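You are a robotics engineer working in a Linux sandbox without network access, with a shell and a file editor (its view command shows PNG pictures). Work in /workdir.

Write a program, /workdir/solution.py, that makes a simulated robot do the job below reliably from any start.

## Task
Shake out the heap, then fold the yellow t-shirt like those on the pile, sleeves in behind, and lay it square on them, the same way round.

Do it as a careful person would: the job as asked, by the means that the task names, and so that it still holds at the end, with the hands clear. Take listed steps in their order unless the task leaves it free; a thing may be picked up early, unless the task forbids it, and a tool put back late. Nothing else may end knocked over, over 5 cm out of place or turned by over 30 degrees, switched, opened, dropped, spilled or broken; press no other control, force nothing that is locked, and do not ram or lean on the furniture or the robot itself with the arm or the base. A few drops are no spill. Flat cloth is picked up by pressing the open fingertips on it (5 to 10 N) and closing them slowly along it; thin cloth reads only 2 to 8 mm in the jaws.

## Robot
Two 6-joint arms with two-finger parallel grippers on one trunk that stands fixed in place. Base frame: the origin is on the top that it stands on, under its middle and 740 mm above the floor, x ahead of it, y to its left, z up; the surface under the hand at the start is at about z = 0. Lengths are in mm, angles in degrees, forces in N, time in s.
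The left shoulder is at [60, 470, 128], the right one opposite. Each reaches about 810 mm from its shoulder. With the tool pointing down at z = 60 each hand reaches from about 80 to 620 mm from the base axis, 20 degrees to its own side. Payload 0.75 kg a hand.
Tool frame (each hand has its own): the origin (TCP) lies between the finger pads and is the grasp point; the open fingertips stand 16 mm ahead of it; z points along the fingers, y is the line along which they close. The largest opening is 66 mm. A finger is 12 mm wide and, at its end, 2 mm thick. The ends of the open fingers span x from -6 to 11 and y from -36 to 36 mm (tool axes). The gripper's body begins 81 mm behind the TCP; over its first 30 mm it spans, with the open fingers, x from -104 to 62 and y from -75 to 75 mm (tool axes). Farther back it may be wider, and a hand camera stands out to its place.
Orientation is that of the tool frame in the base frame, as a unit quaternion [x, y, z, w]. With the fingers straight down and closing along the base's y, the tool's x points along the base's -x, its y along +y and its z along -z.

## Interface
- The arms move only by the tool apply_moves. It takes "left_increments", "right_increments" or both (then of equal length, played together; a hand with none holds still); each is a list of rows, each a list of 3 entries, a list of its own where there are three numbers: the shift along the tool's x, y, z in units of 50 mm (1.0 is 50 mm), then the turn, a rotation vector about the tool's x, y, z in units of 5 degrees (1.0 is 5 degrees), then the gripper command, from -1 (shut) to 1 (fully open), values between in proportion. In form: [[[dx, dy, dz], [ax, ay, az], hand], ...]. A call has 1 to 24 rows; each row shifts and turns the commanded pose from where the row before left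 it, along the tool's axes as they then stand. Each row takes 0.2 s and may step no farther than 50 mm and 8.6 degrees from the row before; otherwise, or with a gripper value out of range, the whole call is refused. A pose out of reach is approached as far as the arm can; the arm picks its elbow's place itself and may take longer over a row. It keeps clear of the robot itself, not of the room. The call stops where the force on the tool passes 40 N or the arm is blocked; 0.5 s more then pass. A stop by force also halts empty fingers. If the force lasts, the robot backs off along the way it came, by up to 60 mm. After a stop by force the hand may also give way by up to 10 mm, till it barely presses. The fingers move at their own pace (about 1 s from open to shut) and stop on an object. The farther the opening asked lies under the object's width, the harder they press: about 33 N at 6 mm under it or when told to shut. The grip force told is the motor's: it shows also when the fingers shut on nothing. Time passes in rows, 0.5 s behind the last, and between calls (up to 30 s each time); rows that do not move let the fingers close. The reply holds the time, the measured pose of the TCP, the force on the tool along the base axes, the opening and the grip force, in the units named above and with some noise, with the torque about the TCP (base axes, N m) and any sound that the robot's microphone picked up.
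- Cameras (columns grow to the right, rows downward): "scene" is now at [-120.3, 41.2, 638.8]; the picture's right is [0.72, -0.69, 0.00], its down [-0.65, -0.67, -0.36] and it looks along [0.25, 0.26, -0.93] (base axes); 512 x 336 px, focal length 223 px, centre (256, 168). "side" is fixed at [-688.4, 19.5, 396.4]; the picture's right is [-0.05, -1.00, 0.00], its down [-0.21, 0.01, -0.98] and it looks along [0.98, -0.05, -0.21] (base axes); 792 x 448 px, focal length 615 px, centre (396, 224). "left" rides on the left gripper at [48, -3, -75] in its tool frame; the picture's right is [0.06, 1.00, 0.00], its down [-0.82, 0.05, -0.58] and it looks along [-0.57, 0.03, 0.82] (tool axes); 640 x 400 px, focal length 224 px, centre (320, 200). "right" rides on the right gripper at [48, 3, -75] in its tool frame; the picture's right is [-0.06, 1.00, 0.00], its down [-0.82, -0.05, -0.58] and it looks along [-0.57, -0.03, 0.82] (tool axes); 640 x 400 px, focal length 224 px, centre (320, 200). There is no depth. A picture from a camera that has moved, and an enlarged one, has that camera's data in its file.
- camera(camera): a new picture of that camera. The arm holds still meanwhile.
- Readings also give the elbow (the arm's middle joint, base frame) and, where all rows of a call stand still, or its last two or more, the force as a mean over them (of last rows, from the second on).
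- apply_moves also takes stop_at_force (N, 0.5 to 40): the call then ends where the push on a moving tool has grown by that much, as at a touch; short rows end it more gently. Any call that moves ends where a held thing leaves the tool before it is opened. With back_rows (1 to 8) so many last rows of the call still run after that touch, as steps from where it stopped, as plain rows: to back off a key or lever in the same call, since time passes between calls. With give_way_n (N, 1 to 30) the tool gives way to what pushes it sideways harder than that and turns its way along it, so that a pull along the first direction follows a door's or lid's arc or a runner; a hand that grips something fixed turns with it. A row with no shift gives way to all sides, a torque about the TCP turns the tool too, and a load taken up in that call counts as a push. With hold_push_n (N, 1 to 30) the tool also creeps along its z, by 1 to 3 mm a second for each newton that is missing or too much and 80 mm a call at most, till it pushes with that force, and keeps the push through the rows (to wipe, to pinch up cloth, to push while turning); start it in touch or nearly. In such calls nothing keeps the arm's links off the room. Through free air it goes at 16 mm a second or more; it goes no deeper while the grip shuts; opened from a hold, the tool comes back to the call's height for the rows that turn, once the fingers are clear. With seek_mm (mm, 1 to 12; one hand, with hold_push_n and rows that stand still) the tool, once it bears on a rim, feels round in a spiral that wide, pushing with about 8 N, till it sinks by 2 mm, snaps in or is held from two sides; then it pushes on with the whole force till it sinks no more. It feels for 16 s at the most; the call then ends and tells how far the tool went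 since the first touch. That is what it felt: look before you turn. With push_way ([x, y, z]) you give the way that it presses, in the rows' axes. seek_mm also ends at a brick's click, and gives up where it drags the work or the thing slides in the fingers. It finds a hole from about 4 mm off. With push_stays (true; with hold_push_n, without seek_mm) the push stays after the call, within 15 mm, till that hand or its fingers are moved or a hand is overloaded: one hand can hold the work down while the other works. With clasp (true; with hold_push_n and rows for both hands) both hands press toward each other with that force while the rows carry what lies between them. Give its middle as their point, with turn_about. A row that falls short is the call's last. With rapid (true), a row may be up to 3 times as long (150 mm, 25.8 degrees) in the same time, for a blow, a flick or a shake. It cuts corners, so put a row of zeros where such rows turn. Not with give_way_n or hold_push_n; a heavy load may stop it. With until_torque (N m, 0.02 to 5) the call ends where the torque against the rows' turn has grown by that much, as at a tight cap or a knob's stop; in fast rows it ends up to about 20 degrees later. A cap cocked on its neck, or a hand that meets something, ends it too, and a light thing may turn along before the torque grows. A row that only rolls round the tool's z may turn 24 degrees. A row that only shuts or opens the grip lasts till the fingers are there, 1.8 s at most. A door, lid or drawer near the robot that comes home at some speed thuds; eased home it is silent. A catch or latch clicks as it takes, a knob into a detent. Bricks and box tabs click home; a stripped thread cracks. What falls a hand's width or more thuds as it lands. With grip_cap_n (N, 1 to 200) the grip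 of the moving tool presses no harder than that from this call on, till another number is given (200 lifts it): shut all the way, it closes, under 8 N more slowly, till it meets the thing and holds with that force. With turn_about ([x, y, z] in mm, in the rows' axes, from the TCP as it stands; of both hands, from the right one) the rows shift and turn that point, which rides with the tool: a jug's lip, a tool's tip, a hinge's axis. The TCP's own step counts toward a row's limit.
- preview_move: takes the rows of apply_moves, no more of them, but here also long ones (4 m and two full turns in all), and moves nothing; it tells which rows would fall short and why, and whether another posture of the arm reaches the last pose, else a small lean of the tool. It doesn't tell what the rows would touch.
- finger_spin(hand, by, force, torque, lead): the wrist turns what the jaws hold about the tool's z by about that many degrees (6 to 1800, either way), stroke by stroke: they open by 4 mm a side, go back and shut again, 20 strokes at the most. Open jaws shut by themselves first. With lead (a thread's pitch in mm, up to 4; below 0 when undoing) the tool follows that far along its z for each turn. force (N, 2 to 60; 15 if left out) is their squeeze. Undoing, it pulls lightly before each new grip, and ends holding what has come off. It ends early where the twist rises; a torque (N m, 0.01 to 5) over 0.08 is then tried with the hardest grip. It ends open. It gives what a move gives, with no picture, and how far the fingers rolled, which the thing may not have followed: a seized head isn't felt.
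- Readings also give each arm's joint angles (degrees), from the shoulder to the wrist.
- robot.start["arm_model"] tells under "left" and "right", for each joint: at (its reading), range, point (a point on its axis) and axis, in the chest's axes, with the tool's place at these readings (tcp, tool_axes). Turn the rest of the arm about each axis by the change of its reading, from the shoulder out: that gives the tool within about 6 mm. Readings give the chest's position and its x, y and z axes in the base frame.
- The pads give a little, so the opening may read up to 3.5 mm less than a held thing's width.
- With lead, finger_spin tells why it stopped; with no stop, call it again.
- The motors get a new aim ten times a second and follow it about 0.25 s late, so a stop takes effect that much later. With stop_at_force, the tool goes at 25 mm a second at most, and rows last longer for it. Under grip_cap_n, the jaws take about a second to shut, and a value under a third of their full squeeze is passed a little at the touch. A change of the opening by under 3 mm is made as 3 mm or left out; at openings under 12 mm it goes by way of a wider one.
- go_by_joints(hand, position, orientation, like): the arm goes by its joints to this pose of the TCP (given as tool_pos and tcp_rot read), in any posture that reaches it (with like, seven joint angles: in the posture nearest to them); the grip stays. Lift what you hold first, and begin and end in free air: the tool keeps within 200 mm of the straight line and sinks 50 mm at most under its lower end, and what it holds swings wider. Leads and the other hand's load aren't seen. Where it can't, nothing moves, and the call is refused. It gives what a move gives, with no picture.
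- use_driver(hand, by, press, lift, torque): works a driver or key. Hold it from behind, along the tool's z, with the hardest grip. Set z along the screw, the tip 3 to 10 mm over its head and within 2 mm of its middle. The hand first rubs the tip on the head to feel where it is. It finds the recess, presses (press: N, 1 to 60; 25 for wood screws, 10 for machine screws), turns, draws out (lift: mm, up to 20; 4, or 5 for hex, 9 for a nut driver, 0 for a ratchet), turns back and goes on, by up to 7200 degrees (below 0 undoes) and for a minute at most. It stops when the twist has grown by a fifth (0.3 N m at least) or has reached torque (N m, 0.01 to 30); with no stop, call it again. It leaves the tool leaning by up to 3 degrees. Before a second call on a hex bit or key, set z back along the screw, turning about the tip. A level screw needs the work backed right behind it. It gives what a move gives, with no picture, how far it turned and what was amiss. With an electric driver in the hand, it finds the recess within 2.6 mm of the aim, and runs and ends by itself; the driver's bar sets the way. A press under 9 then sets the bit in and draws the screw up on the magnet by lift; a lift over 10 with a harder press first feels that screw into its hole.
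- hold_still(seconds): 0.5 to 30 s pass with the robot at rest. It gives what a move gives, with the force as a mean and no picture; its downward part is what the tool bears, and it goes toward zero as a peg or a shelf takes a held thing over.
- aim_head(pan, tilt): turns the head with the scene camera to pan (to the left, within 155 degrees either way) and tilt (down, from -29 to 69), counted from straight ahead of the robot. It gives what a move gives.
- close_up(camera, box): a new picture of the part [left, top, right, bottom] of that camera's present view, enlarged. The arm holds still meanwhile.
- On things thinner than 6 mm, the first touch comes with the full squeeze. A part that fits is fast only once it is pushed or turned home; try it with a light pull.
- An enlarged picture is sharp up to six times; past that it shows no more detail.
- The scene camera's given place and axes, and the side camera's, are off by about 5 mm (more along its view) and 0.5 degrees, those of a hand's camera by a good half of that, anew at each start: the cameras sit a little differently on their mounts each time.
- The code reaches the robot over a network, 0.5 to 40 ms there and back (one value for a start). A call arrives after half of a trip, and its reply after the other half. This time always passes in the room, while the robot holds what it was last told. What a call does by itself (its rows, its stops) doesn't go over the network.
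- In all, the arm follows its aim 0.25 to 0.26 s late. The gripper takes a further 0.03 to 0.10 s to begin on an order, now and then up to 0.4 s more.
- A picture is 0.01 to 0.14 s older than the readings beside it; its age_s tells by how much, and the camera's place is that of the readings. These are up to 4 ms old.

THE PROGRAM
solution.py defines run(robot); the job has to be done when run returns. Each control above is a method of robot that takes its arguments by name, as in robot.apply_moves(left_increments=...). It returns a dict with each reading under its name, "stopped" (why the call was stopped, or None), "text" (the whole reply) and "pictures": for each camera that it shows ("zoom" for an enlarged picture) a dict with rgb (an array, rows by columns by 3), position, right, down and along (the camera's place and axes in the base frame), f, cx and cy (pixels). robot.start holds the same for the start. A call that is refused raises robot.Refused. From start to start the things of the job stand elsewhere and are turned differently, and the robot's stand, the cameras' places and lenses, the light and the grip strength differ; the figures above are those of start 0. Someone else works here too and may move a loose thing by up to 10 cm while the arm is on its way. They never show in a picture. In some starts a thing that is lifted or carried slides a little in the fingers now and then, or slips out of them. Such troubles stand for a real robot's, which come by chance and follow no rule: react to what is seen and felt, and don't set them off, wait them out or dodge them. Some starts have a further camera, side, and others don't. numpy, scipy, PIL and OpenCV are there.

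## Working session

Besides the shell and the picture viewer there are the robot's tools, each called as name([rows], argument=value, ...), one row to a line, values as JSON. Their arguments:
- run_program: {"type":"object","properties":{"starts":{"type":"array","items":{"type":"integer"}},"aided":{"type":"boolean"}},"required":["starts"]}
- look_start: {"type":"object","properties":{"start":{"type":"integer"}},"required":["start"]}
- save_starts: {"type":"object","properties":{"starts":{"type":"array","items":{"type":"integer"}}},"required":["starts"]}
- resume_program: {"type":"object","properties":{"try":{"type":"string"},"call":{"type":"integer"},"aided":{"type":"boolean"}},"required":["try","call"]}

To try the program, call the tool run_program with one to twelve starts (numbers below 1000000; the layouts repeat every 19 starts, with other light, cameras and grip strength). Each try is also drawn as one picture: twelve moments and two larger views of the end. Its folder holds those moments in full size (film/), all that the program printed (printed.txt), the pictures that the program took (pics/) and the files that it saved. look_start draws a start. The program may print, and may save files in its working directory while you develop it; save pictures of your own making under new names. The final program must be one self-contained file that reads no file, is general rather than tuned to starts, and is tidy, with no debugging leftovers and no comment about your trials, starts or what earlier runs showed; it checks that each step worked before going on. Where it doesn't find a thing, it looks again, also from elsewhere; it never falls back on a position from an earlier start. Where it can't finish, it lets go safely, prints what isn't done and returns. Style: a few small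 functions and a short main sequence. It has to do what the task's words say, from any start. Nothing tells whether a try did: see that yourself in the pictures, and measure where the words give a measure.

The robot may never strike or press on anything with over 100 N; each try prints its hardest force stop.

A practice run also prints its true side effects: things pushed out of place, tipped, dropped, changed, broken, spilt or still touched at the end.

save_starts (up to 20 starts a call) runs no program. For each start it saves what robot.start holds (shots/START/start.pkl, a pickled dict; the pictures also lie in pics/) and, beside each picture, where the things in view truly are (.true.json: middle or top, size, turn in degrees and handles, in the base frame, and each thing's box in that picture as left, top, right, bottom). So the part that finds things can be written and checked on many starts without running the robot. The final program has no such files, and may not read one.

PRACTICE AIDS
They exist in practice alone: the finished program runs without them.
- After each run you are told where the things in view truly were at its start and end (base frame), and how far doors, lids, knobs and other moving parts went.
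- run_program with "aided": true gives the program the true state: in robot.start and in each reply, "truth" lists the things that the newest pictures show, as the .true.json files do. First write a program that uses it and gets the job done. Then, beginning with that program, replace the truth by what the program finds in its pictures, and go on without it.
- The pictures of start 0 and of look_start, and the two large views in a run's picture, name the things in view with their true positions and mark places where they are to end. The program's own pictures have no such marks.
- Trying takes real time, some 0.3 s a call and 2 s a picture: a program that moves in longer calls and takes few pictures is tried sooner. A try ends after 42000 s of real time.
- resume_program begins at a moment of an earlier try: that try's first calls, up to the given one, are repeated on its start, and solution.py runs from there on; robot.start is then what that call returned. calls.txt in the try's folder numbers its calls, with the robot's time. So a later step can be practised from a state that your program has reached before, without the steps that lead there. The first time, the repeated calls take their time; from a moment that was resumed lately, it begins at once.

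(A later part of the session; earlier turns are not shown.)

View /workdir/v/a.png

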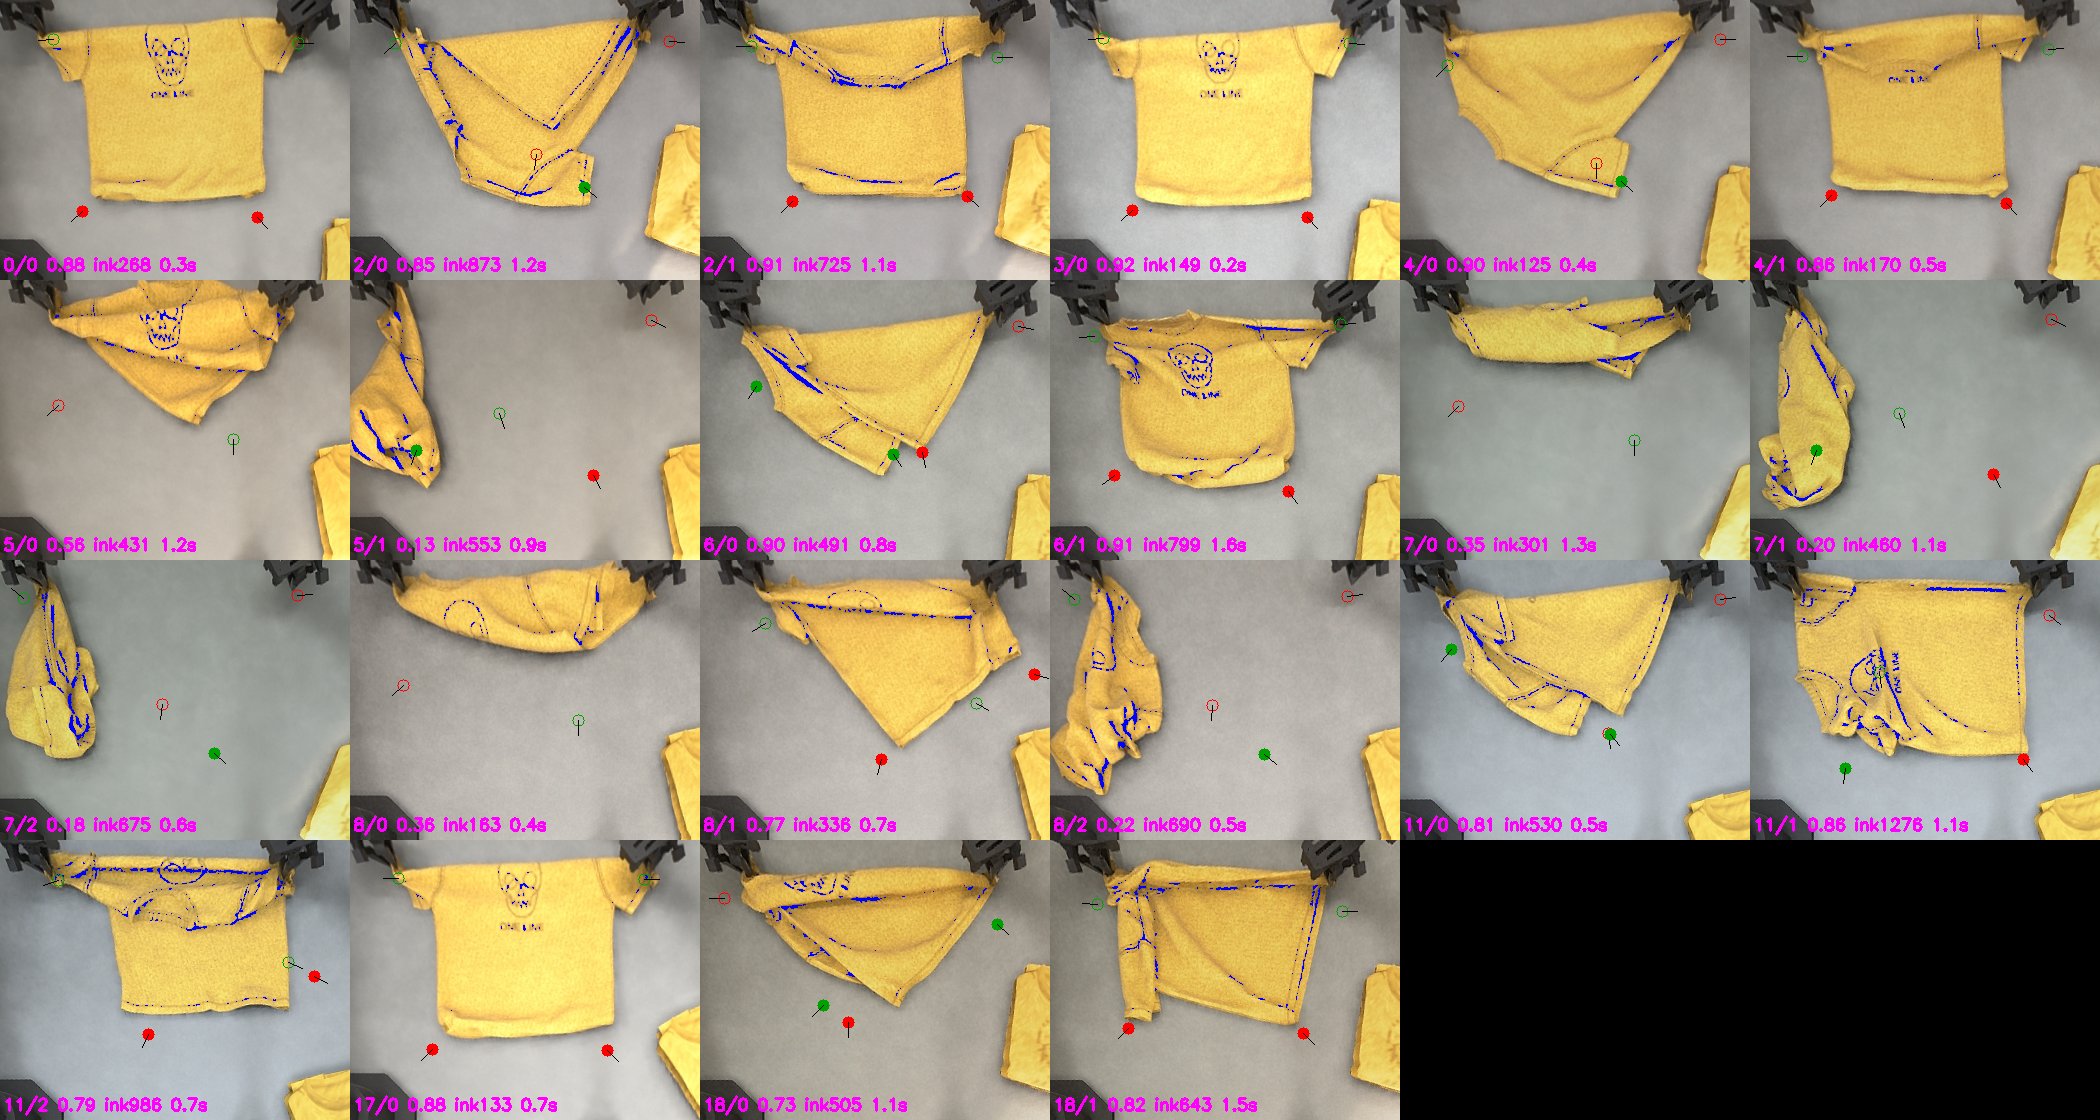

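```bash
cd /workdir && ls && cat b.sh m.sh && wc -l src/* && cat src/a_motion.py
```

```text
__pycache__
b.sh
cam.py
e.py
g.py
log.txt
m.sh
mk
mock.py
old
pics
piles.py
runs
sh.py
shots
solution.py
src
start0
v
cat src/a_motion.py src/b_vision.py src/dbg.py src/x_common.py e.py | sed 's/^def run(robot):/def run(robot):\n    import sys,traceback\n    out=sys.stdout; sys.stdout=open("log.txt","w")\n    try: main(robot)\n    except Exception: traceback.print_exc(file=sys.stdout); print(traceback.format_exc()[-150:],file=out)\n    finally: sys.stdout.close(); sys.stdout=out\ndef main(robot):/' > solution.py
sh b.sh; ls *.png >/dev/null 2>&1 && rm *.png; timeout 200 python3 mock.py "$@"; rm -f *.png; cut -c1-220 log.txt | grep -v '\[\[\['
  195 src/a_motion.py
  107 src/b_vision.py
   12 src/dbg.py
  160 src/old_a_motion.txt
   70 src/x_common.py
  544 total
import math
import time

import cv2
import numpy as np
from scipy import ndimage
from scipy.spatial.transform import Rotation

HANDS = ("left", "right")
SHOULDER = {"left": np.array([60.0, 470.0, 128.0]), "right": np.array([60.0, -470.0, 128.0])}
UPPER_ARM, FOREARM, WRIST_TO_TIP, TCP_TO_TIP = 305.9, 300.0, 216.0, 16.0
# Balls round the gripper: x, y, z in tool axes from the fingertips, and radius.
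GRIPPER = np.array([[-5, 0, -55, 28], [-8, 48, -108, 30], [-8, -48, -108, 30], [-60, 0, -122, 22], [-97, 0, -118, 26],
                    [45, 0, -93, 16], [-10, 0, -160, 36], [0, 0, -216, 45]], float)
# Bounds of the free room over the table.
SIDE_WALL, BACK_WALL, SHELF_FRONT, SHELF_UNDERSIDE = 572.0, 675.0, 370.0, 640.0
UP = np.array([0.0, 0.0, 1.0])
OPEN, SHUT = 1.0, -1.0


def unit(v):
    v = np.asarray(v, float)
    return v / max(np.linalg.norm(v), 1e-9)


def heading(v):
    return math.degrees(math.atan2(v[1], v[0]))


def toward(angle):
    return np.array([math.cos(math.radians(angle)), math.sin(math.radians(angle))])


def wrap(angle, period=360.0):
    return (angle + period / 2) % period - period / 2


def at(xy, z):
    return np.array([xy[0], xy[1], z], float)


def tool_axes(yaw, lean=0.0):
    """Fingers down, then leaning toward the heading `yaw`; they close across that heading."""
    return Rotation.from_euler("ZY", [yaw, 180.0 - lean], degrees=True).as_matrix()


def turned(axes, about, angle):
    return Rotation.from_rotvec(unit(about) * angle, degrees=True).as_matrix() @ axes


def outward(hand, point):
    return heading(np.asarray(point)[:2] - SHOULDER[hand][:2])


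def possible(hand, tip, axes, other=None):
    """For each of several tool axes: whether the arm reaches the tip with them, clear of the room and the mast."""
    wrist = tip - WRIST_TO_TIP * axes[:, :, 2]
    w = wrist - SHOULDER[hand]
    far = np.linalg.norm(w, axis=1)
    good = (far > 150) & (far < UPPER_ARM + FOREARM - 10)
    far = np.clip(far, 150, UPPER_ARM + FOREARM - 10)
    waist, rise = np.arctan2(w[:, 1], w[:, 0]), np.arctan2(w[:, 2], np.hypot(w[:, 0], w[:, 1]))
    shoulder = math.radians(78.75) - rise - np.arccos((UPPER_ARM**2 + far**2 - FOREARM**2) / (2 * UPPER_ARM * far))
    slope = rise - np.arccos((FOREARM**2 + far**2 - UPPER_ARM**2) / (2 * FOREARM * far))
    forearm = np.stack([np.cos(slope) * np.cos(waist), np.cos(slope) * np.sin(waist), np.sin(slope)], 1)
    across = np.stack([-np.sin(waist), np.cos(waist), 0 * waist], 1)
    m = np.stack([np.cross(across, forearm), across, forearm], 1) @ axes
    twist = wrap(np.arctan2(m[:, 1, 2], m[:, 0, 2]), math.pi)
    bend = np.degrees(np.arctan2(m[:, 0, 2] * np.cos(twist) + m[:, 1, 2] * np.sin(twist), m[:, 2, 2]))
    good &= (shoulder < math.radians(68)) & (abs(twist) < 1.3) & (bend > -100) & (bend < 120) & (np.hypot(w[:, 0], w[:, 1]) > 110)
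    good &= SHOULDER[hand][1] - (20 - 300 * np.sin(shoulder)) * np.sin(waist) + 50 * np.cos(waist) < SIDE_WALL
    balls = [(tip + axes @ ball[:3], ball[3]) for ball in GRIPPER]
    if other is not None and np.linalg.norm(other[0] - tip) < 330:
        theirs = other[0] + GRIPPER[:, :3] @ other[1].T
        for centre, radius in balls:
            good &= (np.linalg.norm(centre[:, None] - theirs, axis=2) > radius + GRIPPER[:, 3] + 12).all(1)
    balls += [(wrist - back * forearm, 35) for back in (50, 100, 150, 200)]
    for centre, radius in balls:
        x, y, z = centre.T
        good &= (z > radius + 8 + min(tip[2], 0)) & (x + radius < BACK_WALL) & (y + radius < SIDE_WALL)
        good &= (x + radius < SHELF_FRONT) | (z + radius < SHELF_UNDERSIDE)
        good &= np.hypot(x + 0.15 * (z - 70), y) > radius + 35
    return good


TILTS = Rotation.from_rotvec([at(toward(way) * tilt, 0) for tilt in range(0, 112, 3)
                              for way in np.linspace(0, 360, min(1 + 2 * tilt, 48), endpoint=False)], degrees=True).as_matrix()


def within_reach(hand, tip, axes, other=None):
    """The tool axes, tilted as little as the arm needs to bring the fingertips there."""
    for tilts in np.split(TILTS, [1, 250]):
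        good = possible(hand, tip, axes @ tilts, other)
        if good.any():
            return axes @ tilts[np.argmax(good)]
    print("  !! no posture", hand, tip)
    return axes


def between(start, end, count):
    """`count` even steps from one (tip, axes) to another."""
    turn = Rotation.from_matrix(start[1].T @ end[1]).as_rotvec()
    return [(start[0] + (end[0] - start[0]) * k / count, start[1] @ Rotation.from_rotvec(turn * k / count).as_matrix())
            for k in range(1, count + 1)]


def increment(start, end):
    """The shift of the TCP and the turn from one (tip, axes) to another, in the first one's axes."""
    shift = end[0] - start[0] - TCP_TO_TIP * (end[1] - start[1])[:, 2]
    return start[1].T @ shift, Rotation.from_matrix(start[1].T @ end[1]).as_rotvec(degrees=True)


def rows_needed(start, end, step, turn):
    shift, spin = increment(start, end)
    return max(1, math.ceil(np.linalg.norm(shift) / step), math.ceil(np.linalg.norm(spin) / turn))


class Arms:
    """Collects a path for the fingertips of both hands, in the base frame, and runs it."""

    def __init__(self, robot):
        self.robot = robot
        self.reply = robot.start
        self.grip = {h: OPEN if self.width(h) > 20 else SHUT for h in HANDS}
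        self.aim = {h: self.pose(h) for h in HANDS}
        self.axes = {h: self.aim[h][1] for h in HANDS}
        self.rows = []

    def pose(self, hand):
        axes = Rotation.from_quat(self.reply[hand + "_tcp_rot"]).as_matrix()
        return self.reply[hand + "_tool_pos"] + TCP_TO_TIP * axes[:, 2], axes

    def tip(self, hand):
        return self.pose(hand)[0]

    def width(self, hand):
        return self.reply[hand + "_width"]

    def force(self, hand):
        return np.array(self.reply[hand + "_wrist_force"], float)

    def jump(self, hand, tip, axes):
        """Sends a hand to an absolute pose, from which later rows count."""
        self.reply = self.robot.go_by_joints(hand=hand, position=(tip - TCP_TO_TIP * axes[:, 2]).tolist(),
                                             orientation=Rotation.from_matrix(axes).as_quat().tolist())
        self.aim[hand] = self.pose(hand) if self.reply["stopped"] else (tip, axes)
        self.axes[hand] = axes

    def postures(self, poses):
        """The poses, tilted as far as needed; the right hand makes room for the left."""
        found = {}
        for hand in sorted(poses):
            tip, axes = poses[hand]
            found[hand] = tip, within_reach(hand, tip, axes, found.get("left"))
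        return found

    def to(self, tips, axes=None, step=45.0):
        """Adds a straight leg of `step` mm a row. The hands keep their wished axes where they can."""
        self.axes.update(axes or {})
        limit = (49.5, 8.5) if step < 50 else (148.0, 25.0)
        goals = self.postures({h: (np.array(p, float), self.axes[h]) for h, p in tips.items()})
        count = max(rows_needed(self.aim[h], goals[h], step, 0.93 * limit[1]) for h in goals)
        for poses in zip(*(between(self.aim[h], goals[h], count) for h in goals)):
            poses = self.postures(dict(zip(goals, poses)))
            parts = max(rows_needed(self.aim[h], poses[h], *limit) for h in goals)
            for part in zip(*(between(self.aim[h], poses[h], parts) for h in goals)):
                self.add(dict(zip(goals, part)))
        return self

    def add(self, poses):
        new = {**self.aim, **poses}
        self.rows.append({h: (*increment(self.aim[h], new[h]), self.grip[h], h in poses) for h in HANDS})
        self.aim = new

    def nudge(self, shifts):
        """Adds one short row without any turn."""
        self.add({h: (self.aim[h][0] + shift, self.aim[h][1]) for h, shift in shifts.items()})

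    def by(self, hands, shift, step=45.0):
        return self.to({h: self.aim[h][0] + shift for h in hands}, step=step)

    def run(self):
        """Runs the legs collected; tells why it stopped early, if it did."""
        rows, self.rows = self.rows, []
        for first in range(0, len(rows), 24):
            call = rows[first:first + 24]
            hands = [h for h in HANDS if any(row[h][3] for row in call)]
            rapid = any(np.linalg.norm(row[h][0]) > 49.6 or np.linalg.norm(row[h][1]) > 8.55 for row in call for h in hands)
            self.reply = self.robot.apply_moves(rapid=rapid, **{
                h + "_increments": [[(row[h][0] / 50).tolist(), (row[h][1] / 5).tolist(), row[h][2]] for row in call] for h in hands})
            if self.reply["stopped"]:
                print("STOP", self.reply["stopped"])
                self.aim = {h: self.pose(h) if any(row[h][3] for row in rows[first:]) else self.aim[h] for h in HANDS}
                return self.reply["stopped"]
        return None
```

```bash
cd /workdir && cat src/b_vision.py && cat /tmp/h.py && cat src/dbg.py && cat src/x_common.py
```

```text
def project(picture, points):
    d = np.asarray(points, float) - picture["position"]
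    depth = np.maximum(d @ picture["along"], 1.0)
    return np.stack([picture["cx"] + picture["f"] * (d @ picture["right"]) / depth,
                     picture["cy"] + picture["f"] * (d @ picture["down"]) / depth], -1)


def on_level(picture, pixel, z):
    """The point at height z that a pixel shows."""
    ray = picture["along"] + np.dot(np.subtract(pixel, (picture["cx"], picture["cy"])) / picture["f"],
                                    [picture["right"], picture["down"]])
    return picture["position"] + ray * (z - picture["position"][2]) / ray[2]


def from_above(pictures, z):
    """The pictures drawn on the level plane at height z; later ones cover earlier ones."""
    points = np.dstack([GRID, np.full(GRID.shape[:2], float(z))])
    plan = np.zeros(points.shape, np.uint8)
    for picture in pictures:
        uv = (project(picture, points) - 0.5).astype(np.float32)
        cv2.remap(picture["rgb"], uv, None, cv2.INTER_LINEAR, plan, cv2.BORDER_TRANSPARENT)
    return plan


def yellow(plan):
    """Where the plan is clearly yellower than the table."""
    rgb = cv2.GaussianBlur(plan.astype(np.float32), (0, 0), 0.8)
    warm = (rgb[..., 0] + rgb[..., 1]) / 2
    yellowness = (warm - rgb[..., 2]) / np.maximum(warm, 90.0)
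    return ndimage.binary_opening(yellowness > 0.29 + 0.6 * np.percentile(yellowness[warm > 90], 40))


def blobs(mask, least=2500.0):
    labels, count = ndimage.label(mask)
    areas = np.bincount(labels.ravel()) * CELL**2
    return [ndimage.binary_fill_holes(labels == k) for k in np.argsort(-areas) if k and areas[k] >= least]


def ink(plan, mask):
    """The points of fine dark lines on the cloth."""
    red = cv2.GaussianBlur(plan[..., 0].astype(np.float32), (0, 0), 0.5)
    around = cv2.morphologyEx(red, cv2.MORPH_CLOSE, np.ones((5, 5)))
    return GRID[(red < 0.88 * around) & ndimage.binary_erosion(mask, iterations=6)]


def pile_in(mask):
    """Middle and collar heading of the blob that looks most like a folded shirt, or None.

    The camera also sees the pile's left flank, so the width is counted from its right edge."""
    best, found = 0.84, None
    for blob in blobs(mask):
        points = GRID[blob]
        _, size, angle = cv2.minAreaRect(points.astype(np.float32))
        filled = len(points) * CELL**2 / (size[0] * size[1])
        if filled > best and 195 < min(size) and max(size) < 275:
            angle = wrap(angle, 90.0)
            along, across = toward(angle), toward(angle + 90)
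            middle = np.percentile(points @ along, [0.5, 99.5]).mean() * along
            best, found = filled, (middle + (np.percentile(points @ across, 0.5) + FOLDED_WIDTH / 2 - 3) * across, angle)
    return found


def corner_near(points, guess, way, inset, reach=70.0):
    """Where to pinch the corner that points along `way`, and the heading along which the fingers close."""
    near = points[np.linalg.norm(points - guess, axis=1) < reach]
    if len(near) < 30:
        raise Mishap("a corner of the shirt is not where it should be")
    corner = near[np.argmax(near @ way)]
    inward = unit(points[np.linalg.norm(points - corner, axis=1) < 50].mean(0) - corner)
    return corner + inset * inward, heading(inward) + 90


def pattern_depth(points):
    """How far points lie inside the shirt's pattern; 0 outside."""
    shape = np.zeros((200, 200), np.uint8)
    cv2.fillPoly(shape, [np.int32((PATTERN[:, ::-1] + 300) / 4)], 1)
    index = np.clip((points + 300) / 4, 0, 199).astype(np.int16)
    return 4 * cv2.distanceTransform(shape, cv2.DIST_L2, 3)[index[..., 0], index[..., 1]]


def fit_draped(cloth, left, right):
    """Matches the pattern, doubled along the line between the hands, to the cloth that trails from them.

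    Gives the overlap and, for both hem corners and both cuffs, the place, the way it points and whether it lies free."""
    span, middle, along = np.linalg.norm(left - right), (left + right) / 2, unit(left - right)
    frame = np.array([along, [-along[1], along[0]]])
    probes = np.mgrid[-350:351:12, 24:460:12].reshape(2, -1).T.astype(np.float32)
    seen = ndimage.map_coordinates(cloth, ((GRID[0, 0] - middle - probes @ frame) / CELL).T, order=0)
    rim = np.mgrid[10:500:16, -256:257:16].reshape(2, -1).T.astype(np.float32)
    rim = rim[(pattern_depth(rim) > 4) & (pattern_depth(rim) < 24)]
    first, second = (rim[k] for k in np.nonzero(abs(np.linalg.norm(rim[:, None] - rim, axis=2) - span - 15) < 45))
    if not len(first):
        return 0.0, []
    ways = (first - second) / np.linalg.norm(first - second, axis=1, keepdims=True)
    frames, middles = np.stack([ways, ways[:, ::-1] * np.float32([-1, 1])], 1), (first + second)[:, None] / 2
    covered = sum(pattern_depth(middles + probes * np.float32([1, side]) @ frames) for side in (1, -1)) > 0
    overlap = (covered & seen).sum(1) / np.maximum((covered | seen).sum(1), 1)
    k = np.argmax(overlap)
    corners = []
    for place, way in CORNERS:
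        place, way = frames[k] @ (place - middles[k, 0]), frames[k] @ way
        free = pattern_depth(middles[k, 0] + place * [1, -1] @ frames[k]) == 0 and abs(place[1]) > 70
        side = [1, np.sign(place[1])]
        corners.append(Corner(middle + place * side @ frame, way * side @ frame, free))
    return overlap[k], corners
import collections
exec(open('/workdir/src/a_motion.py').read())
CELL=2.0
GRID = np.stack(np.meshgrid(np.arange(740, -80, -CELL), np.arange(620, -560, -CELL), indexing="ij"), -1)
HALF=np.array([(0,175),(288,179),(285,212),(375,259),(450,148),(488,62),(478,0)],float)
PATTERN=np.vstack([HALF,HALF[-2::-1]*[1,-1]])
CORNERS=[(np.array(p)*[1,s],unit(w)*[1,s]) for p,w in (((0,175),(-1,1)),((350,246),(0,1))) for s in (1,-1)]
Corner=collections.namedtuple('Corner','place way free'); FOLDED_WIDTH=215
exec(open('/workdir/src/b_vision.py').read())

T0=time.time()
np.set_printoptions(precision=0,suppress=True,linewidth=200)
def st(A,tag,hands=HANDS):
    r=A.reply
    s=f"{tag} t={r['time']} real={time.time()-T0:.0f}"
    for h in hands:
        s+=f" | {h[0]} tip={A.tip(h)} err={A.tip(h)-A.aim[h][0]} lean={math.degrees(math.acos(min(1,-A.pose(h)[1][2,2]))):.0f} F={A.force(h)} w={A.width(h)} g={r[h+'_grip_force']}"
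    print(s.replace('. ',' ').replace('.]',']'))
def truth(r):
    for t in r.get('truth') or []:
        if t['name']=='yellow t-shirt': return t
def shot(robot,tag,cams=('scene',)):
    t=None
    for c in cams:
        r=robot.camera(camera=c); t=truth(r) or t
        if c!='scene' or len(cams)>1: cv2.imwrite(f'{tag}_{c}.png',r['pictures'][c]['rgb'][...,::-1])
    print(tag, t and [t[k] for k in ('own_corners','neck','lies_open','top_z')]); return t
def zoom(robot,pts,cam='scene'):
    pic=robot.camera(camera=cam)['pictures'][cam]
    uv=project(pic,np.array(pts,float)); h,w=pic['rgb'].shape[:2]
    lo=np.maximum(uv.min(0),0); hi=np.minimum(uv.max(0),[w,h])
    return robot.close_up(camera=cam,box=[int(v) for v in (*lo,*hi)])['pictures']['zoom']
def zbox(robot,x0,x1,y0,y1,cam='scene',z=0,name=None):
    p=zoom(robot,[(x,y,zz) for x in (x0,x1) for y in (y0,y1) for zz in (0,z)],cam)
    if name: cv2.imwrite(name+'.png',p['rgb'][...,::-1])
    return p
def down_axes(h,p,closing,zs=(-10,70)):
    """tool axes with y level along `closing` (heading), leaning about y as needed; turns toward the natural direction when needed"""
    yaw=outward(h,p); want=wrap(closing-90-yaw,180)
    for frac in (1,.75,.5,.25,0):
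        Rs=np.array([tool_axes(yaw+want*frac,l) for l in (0,5,-5,10,-10,15,-15,20,-20,25,30,35,40,45)+((50,55) if not frac else ())])
        ok=np.all([possible(h,at(p,z),Rs) for z in zs],0)
        if ok.any():
            if frac<1: print('   axes',h,'frac',frac)
            return Rs[np.argmax(ok)]
    print('  !! no pinch axes'); return Rs[0]
def stiff(h,p): return min(1.6,2.7e5/np.sum((np.array(p[:2])-SHOULDER[h][:2])**2))
def pinch(A,spots,opening=0.2,push=10,R=None,pics=None,z=1):
    R=R or {h:down_axes(h,p,c) for h,(p,c) in spots.items()}
    for h in spots: A.grip[h]=opening
    for dz in (70,27,9,0): A.to({h:at(p,z+dz) for h,(p,c) in spots.items()},R)
    A.run(); st(A,'down',spots)
    if pics: shot(A.robot,pics+'0',list(spots))
    d={h:np.clip((push-A.force(h)[2])/stiff(h,p),-6,12)+(3 if A.force(h)[2]<6 else 0) for h,(p,c) in spots.items()}
    A.nudge({h:-UP*d[h] for h in spots})
    for h in spots: A.grip[h]=SHUT
    for dz in (-1.1,-1.1,-1.1,1.1): A.nudge({h:UP*dz for h in spots})
    if A.run():
        for dz in (-3,-1.1,-1.1,1.1): A.nudge({h:UP*dz for h in spots})
        A.run()
    st(A,'pinch',spots)
    if pics: shot(A.robot,pics+'1',list(spots))
    return all(A.width(h)>0.6 for h in spots)
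def release(A,hands,opening=0.0):
    for h in hands: A.grip[h]=opening
    for d in (1.1,1.1,1.1,4,20): A.nudge({h:-d*A.aim[h][1][:,2] for h in hands})
    A.by(hands,UP*45)
PARK={'left':np.array([350,440,215.]),'right':np.array([330,-400,185.])}
def natural(tips,lean=0): return {h:tool_axes(outward(h,p),lean) for h,p in tips.items()}
def park(A,hands=HANDS):
    T={h:PARK[h] for h in hands}; A.to(T,natural(T)).run()
def pair(c,th,z,D):
    """left hand at the +th end"""
    v=toward(th); c=np.array(c,float)
    return {'left':at(c+v*D/2,z),'right':at(c-v*D/2,z)}
def shake(A,hands,amp=70,n=2):
    for k in range(n): A.by(hands,-UP*amp,140).by(hands,UP*amp,140)
def sync(A,dz=3):
    for h in HANDS: A.jump(h,A.tip(h)+UP*dz,A.pose(h)[1])
def plan(robot,name,box=(60,680,-160,520),z=4):
    zp=zbox(robot,*box); pl=from_above([zp],z); cv2.imwrite(name+'.png',pl[...,::-1]); shot(robot,name); return pl
def corner(P,d,inset=20):
    k=P[np.argmax(P@d)]
    near=P[np.linalg.norm(P-k,axis=1)<50]; inw=unit(near.mean(0)-k)
    return k+inw*inset,heading(inw)+90
def pile_of(robot): return np.array([97.,-203]),17
def cloth(robot,name,**k):
    pl=plan(robot,name,**k); c,a=pile_of(robot)
    pile=(abs((GRID-c-[18,-8])@toward(a))<150)&(abs((GRID-c-[18,-8])@toward(a+90))<135)
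    return GRID[blobs(yellow(pl,0.1)&~pile)[0]]
def span(A): return np.linalg.norm(A.tip('left')-A.tip('right'))
```

```bash
cd /workdir && ls old runs | head -80; for f in 007 011 012; do echo "#### $f"; cat old/e$f.py; done
```

```text
old:
b.sh
e005.py
e007.py
e010.py
e011.py
e012.py
e013.py
e014.py
e015.py
e016.py
e017.py
m.sh
src_exp

runs:
002_start0
003_start0
004_start0
004_start1
004_start11
004_start4
005_start0
005_start1
005_start11
005_start17
005_start2
005_start3
005_start4
005_start5
005_start6
005_start7
005_start8
005_start9
006_start1
007_start0
007_start1
007_start11
007_start17
007_start18
007_start2
007_start3
007_start4
007_start5
007_start6
007_start7
007_start8
008_start1
009_start1
010_start1
011_start1
012_start1
013_start1
014_start1
015_start1
016_start1
016_start2
016_start3
016_start4
016_start5
016_start6
016_start7
016_start8
017_start1
#### 007
def corner(P,d,inset=20):
    k=P[np.argmax(P@d)]
    near=P[np.linalg.norm(P-k,axis=1)<50]; inw=unit(near.mean(0)-k)
    return k+inw*inset,heading(inw)+90
def take(A,E,dirs,V,zone=None):
    for k in range(3):
        P=GRID[E.mask()]
        if zone: P=P[zone(P)]
        spots={h:corner(P,d) for h,d in dirs.items()}; print('spots',spots); shot(A.robot,'  true')
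        if pinch(A,spots,rows=V['rows'],opening=V['opening']): return True
        dirs={h:d for h,d in dirs.items() if A.width(h)<=0.6}; print('MISS',list(dirs))
        release(A,dirs); park(A,dirs)
    raise RuntimeError('miss')
def trail(A,E,V,first):
    q=np.array([200,90,450. if first else 640])
    go(A,lifted(A,['left'],90),{'left':reach('left',q,30)}); st(A,'up',['left'])
    if not first: shake(A,['left'])
    e=np.array([540,400,45]) if not first else np.array([490,350,45])
    A.move(left=([] if first else [reach('left',(140,20,540),30)])+[reach('left',e)]); st(A,'trailed',['left'])
    P=GRID[E.mask()]; r=np.linalg.norm(P-e[:2],axis=1); k=P[np.argmax(r)]
    print('rope',r.max(),k)
    return r.max(),unit(k-e[:2])
def spread(A,D):
    go(A,lifted(A,HANDS,60),both((270,150),0,430,15,D)); st(A,'spread')
    shake(A,HANDS,60); zbox(A.robot,200,330,-130,430,z=450)
    go(A,both((220,120),-8,350,15,D),both((560,150),0,45,15,D)); st(A,'laid'); shot(A.robot,'  true')
def run(robot):
    A=Arms(robot)
    n=int(round(robot.start['left_tool_pos'][1]*10))
    V=dict(rows=[2,7][n%2],opening=[0.4,0.8][n//2%2]); print(V)
    for h in HANDS: A.jump(h,*PARK[h]); st(A,'jump',[h])
    E=Eyes(robot)
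    p=GRID[E.mask(60,(-60,400,-60,400))].mean(0); print('heap',p)
    R=tool_axes(outward('left',p))
    A.move(left=[(at(p,190),R),(at(p,80),R)]); st(A,'down',['left'])
    A.play({'left':[(A.aim['left'][0]-UP*i,R,SHUT) for i in (1,2,3,4)]}); st(A,'shut',['left'])
    for k in range(3):
        L,d=trail(A,E,V,k==0)
        if L>460: break
        release(A,['left']); take(A,E,{'left':d},V)
    else: return
    take(A,E,{'right':d},V)
    D=np.linalg.norm(A.pos('left')-A.pos('right')); print('D',D)
    for k in range(3):
        spread(A,D)
        P=GRID[E.mask(name=f'spread{k}')]; P=P[P[:,0]<560]
        a,b=P[np.argmax(P@vec(135))],P[np.argmax(P@vec(-135))]
        print('corners',a,b,'area',(P[:,0]<400).sum()*4)
        if max(a[0],b[0])<370 and 270<np.linalg.norm(a-b)<370: break
        tipp=P[np.argmin(P[:,0])]; h='right' if tipp[1]<150 else 'left'
        release(A,[h],0.3); take(A,E,{h:vec(180+(15 if h=='right' else -15))},V); D=480
    else: return
    release(A,HANDS,0.3)
    take(A,E,{'left':vec(135),'right':vec(-135)},V,lambda P:P[:,0]<400)
    D=np.linalg.norm(A.pos('left')-A.pos('right'))+5; print('D',D)
    go(A,lifted(A,HANDS,60),both((240,120),-15,520,30,D)); st(A,'HH')
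    shake(A,HANDS,60); zbox(robot,130,330,-130,370,z=520); shot(robot,'  true',('side',))
    go(A,both((175,150),-25,430,15,D),both((480,130),-25,60,15,D),both((530,105),-25,25,15,D)); st(A,'laid')
    release(A,HANDS); park(A); st(A,'park')
    E.mask(name='flat'); shot(robot,'flat',('scene','side'))
    for x in (60,340):
        for y in (-100,190): zbox(robot,x,x+300,y,y+310)
#### 011
def run(robot):
    A=Arms(robot); sync(A)
    D=495
    T=pair((150,80),80,440,D); A.to(T,natural(T)); T=pair((520,150),90,35,D); A.to(T,natural(T)).to(pair((600,140),90,30,D)).run(); st(A,'laid')
    P=cloth(robot,'lay0'); P=P[P[:,0]<400]
    release(A,HANDS,0.2)
    spots={'left':corner(P,toward(135),9),'right':corner(P,toward(-135),9)}; print(spots)
    pinch(A,spots,pics='p')
    D=span(A)+12; print('D',D)
    T=pair((340,110),90,520,D); A.by(HANDS,UP*60).to(T,natural(T,50))
    T=pair((615,110),90,520,D); A.to(T,natural(T,90)).run(); st(A,'HH'); shot(robot,'hh',('side',))
    T=pair((160,125),90,35,D); A.to(T,natural(T)).to(pair((100,125),90,10,D)).run(); st(A,'laid')
    release(A,HANDS); park(A)
    P=cloth(robot,'lay1')
    for x in (60,340):
        for y in (-160,120): zbox(robot,x,x+300,y,y+310)
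    B=P[(P[:,0]>150)&(P[:,0]<300)]; y=B[:,1].mean()-105
    top=P[abs(P[:,1]-y)<6][:,0].max(); hem=P[abs(P[:,1]-y)<6][:,0].min(); print('y',y,'top',top,'hem',hem)
    pinch(A,{'left':((top-14,y),90),'right':((hem+12,y),90)},pics='q')
    D=span(A)+6
    A.by(HANDS,UP*60).to(pair((340,-10),0,400,D)).run(); st(A,'side hang')
    shot(robot,'sh',('side','scene'))
    A.to(pair((345,215),0,210,D)).to(pair((345,130),0,180,D)).to(pair((345,40),0,70,D)).to(pair((345,10),0,14,D)).run(); st(A,'U2')
    release(A,HANDS,-0.3); park(A)
    P=cloth(robot,'lay2'); shot(robot,'strip',('side',))
    top=P[:,0].max(); hem=np.percentile(P[:,0],1); x=(top+hem)/2-5; Q=P[abs(P[:,0]-x)<10][:,1]; print(top,hem,x,Q.min(),Q.max())
    R={'left':tool_axes(-90,25),'right':tool_axes(90,15)}
    pinch(A,{'left':((x,Q.max()-14),0),'right':((x,Q.min()+14),0)},R=R,pics='r',z=3)
    D=span(A)+6; m=(x,(Q.min()+Q.max())/2)
    c,a=pile_of(robot); u=toward(a)
    A.by(HANDS,UP*60).to(pair(m,90,320,D)).run(); st(A,'mid hang'); shot(robot,'mh',('side','scene'))
    R={'left':turned(tool_axes(a-90),at(toward(-140-90),0),35),'right':tool_axes(a+90,0)}
    A.to(pair(c+u*160,a+90,315,D),R).run(); st(A,'over'); shot(robot,'ov',('side','scene'))
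    A.to(pair(c-u*85,a+90,70,D)).to(pair(c-u*115,a+90,56,D)).run(); st(A,'on'); shot(robot,'on',('side','scene','left','right'))
    release(A,HANDS,-0.3); A.by(HANDS,np.array([60,0,100.])); park(A)
    zbox(robot,c[0]-190,c[0]+190,c[1]-190,c[1]+190,z=60,name='end_top'); zbox(robot,c[0]-190,c[0]+190,c[1]-190,c[1]+190,z=100,cam='side',name='end_side')
#### 012
def run(robot):
    A=Arms(robot); sync(A)
    P=cloth(robot,'lay1')
    B=P[(P[:,0]>150)&(P[:,0]<300)]; y=B[:,1].mean()-102
    top=P[abs(P[:,1]-y)<6][:,0].max(); hem=P[abs(P[:,1]-y)<6][:,0].min(); print('y',y,'top',top,'hem',hem)
    pinch(A,{'left':((top-16,y-3),90),'right':((hem+12,y+3),90)})
    D=span(A)+6
    def side(yl,yr,z): return {'left':np.array([110+math.sqrt(D*D-(yl-yr)**2),yl,z]),'right':np.array([110,yr,z+8.])}
    A.by(HANDS,UP*60).to(side(60,40,375)).to(side(60+244,20+192,205),step=30).run(); st(A,'U1'); shot(robot,'u1',('side',))
    A.to(side(60+130,20+110,175),step=30).to(side(90,50,70),step=30).to(side(60,20,12),step=25).run(); st(A,'U2')
    release(A,HANDS,-0.3); park(A)
    P=cloth(robot,'lay2'); shot(robot,'strip',('side',))
    a=5; u,v=toward(a),toward(a+90); S,T=P@u,P@v
    top=np.percentile(S,99.5); hem=np.percentile(S,1); s=(top+hem)/2; Q=T[abs(S-s)<10]; print(top,hem,s,Q.min(),Q.max())
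    print('widths',[np.ptp(T[abs(S-k)<5]).round() for k in np.linspace(hem+15,top-40,7)])
    R={'left':tool_axes(a-90,35),'right':tool_axes(a+90,35)}
    pinch(A,{'left':(s*u+(Q.max()-35)*v,a),'right':(s*u+(Q.min()+35)*v,a)},R=R,pics='r',z=3,opening=0.5)
    D=span(A)+6; m=s*u+(Q.min()+Q.max())/2*v
    A.by(HANDS,UP*60).to(pair(m,a+90,320,D)).run(); st(A,'mid hang'); shot(robot,'mh',('side','scene','left','right'))
    zbox(robot,300,400,-30,290,z=340,cam='side',name='mh_z')
    A.to(pair(m+u*90,a+90,280,D)).to(pair(m-u*150,a+90,30,D),step=30).to(pair(m-u*180,a+90,16,D),step=20).run(); st(A,'on table')
    release(A,HANDS,-0.3); park(A)
    P=cloth(robot,'lay3'); c=P.mean(0)
    zbox(robot,c[0]-170,c[0]+170,c[1]-170,c[1]+170,z=30,name='end_top'); zbox(robot,c[0]-170,c[0]+170,c[1]-170,c[1]+170,z=50,cam='side',name='end_side')
```

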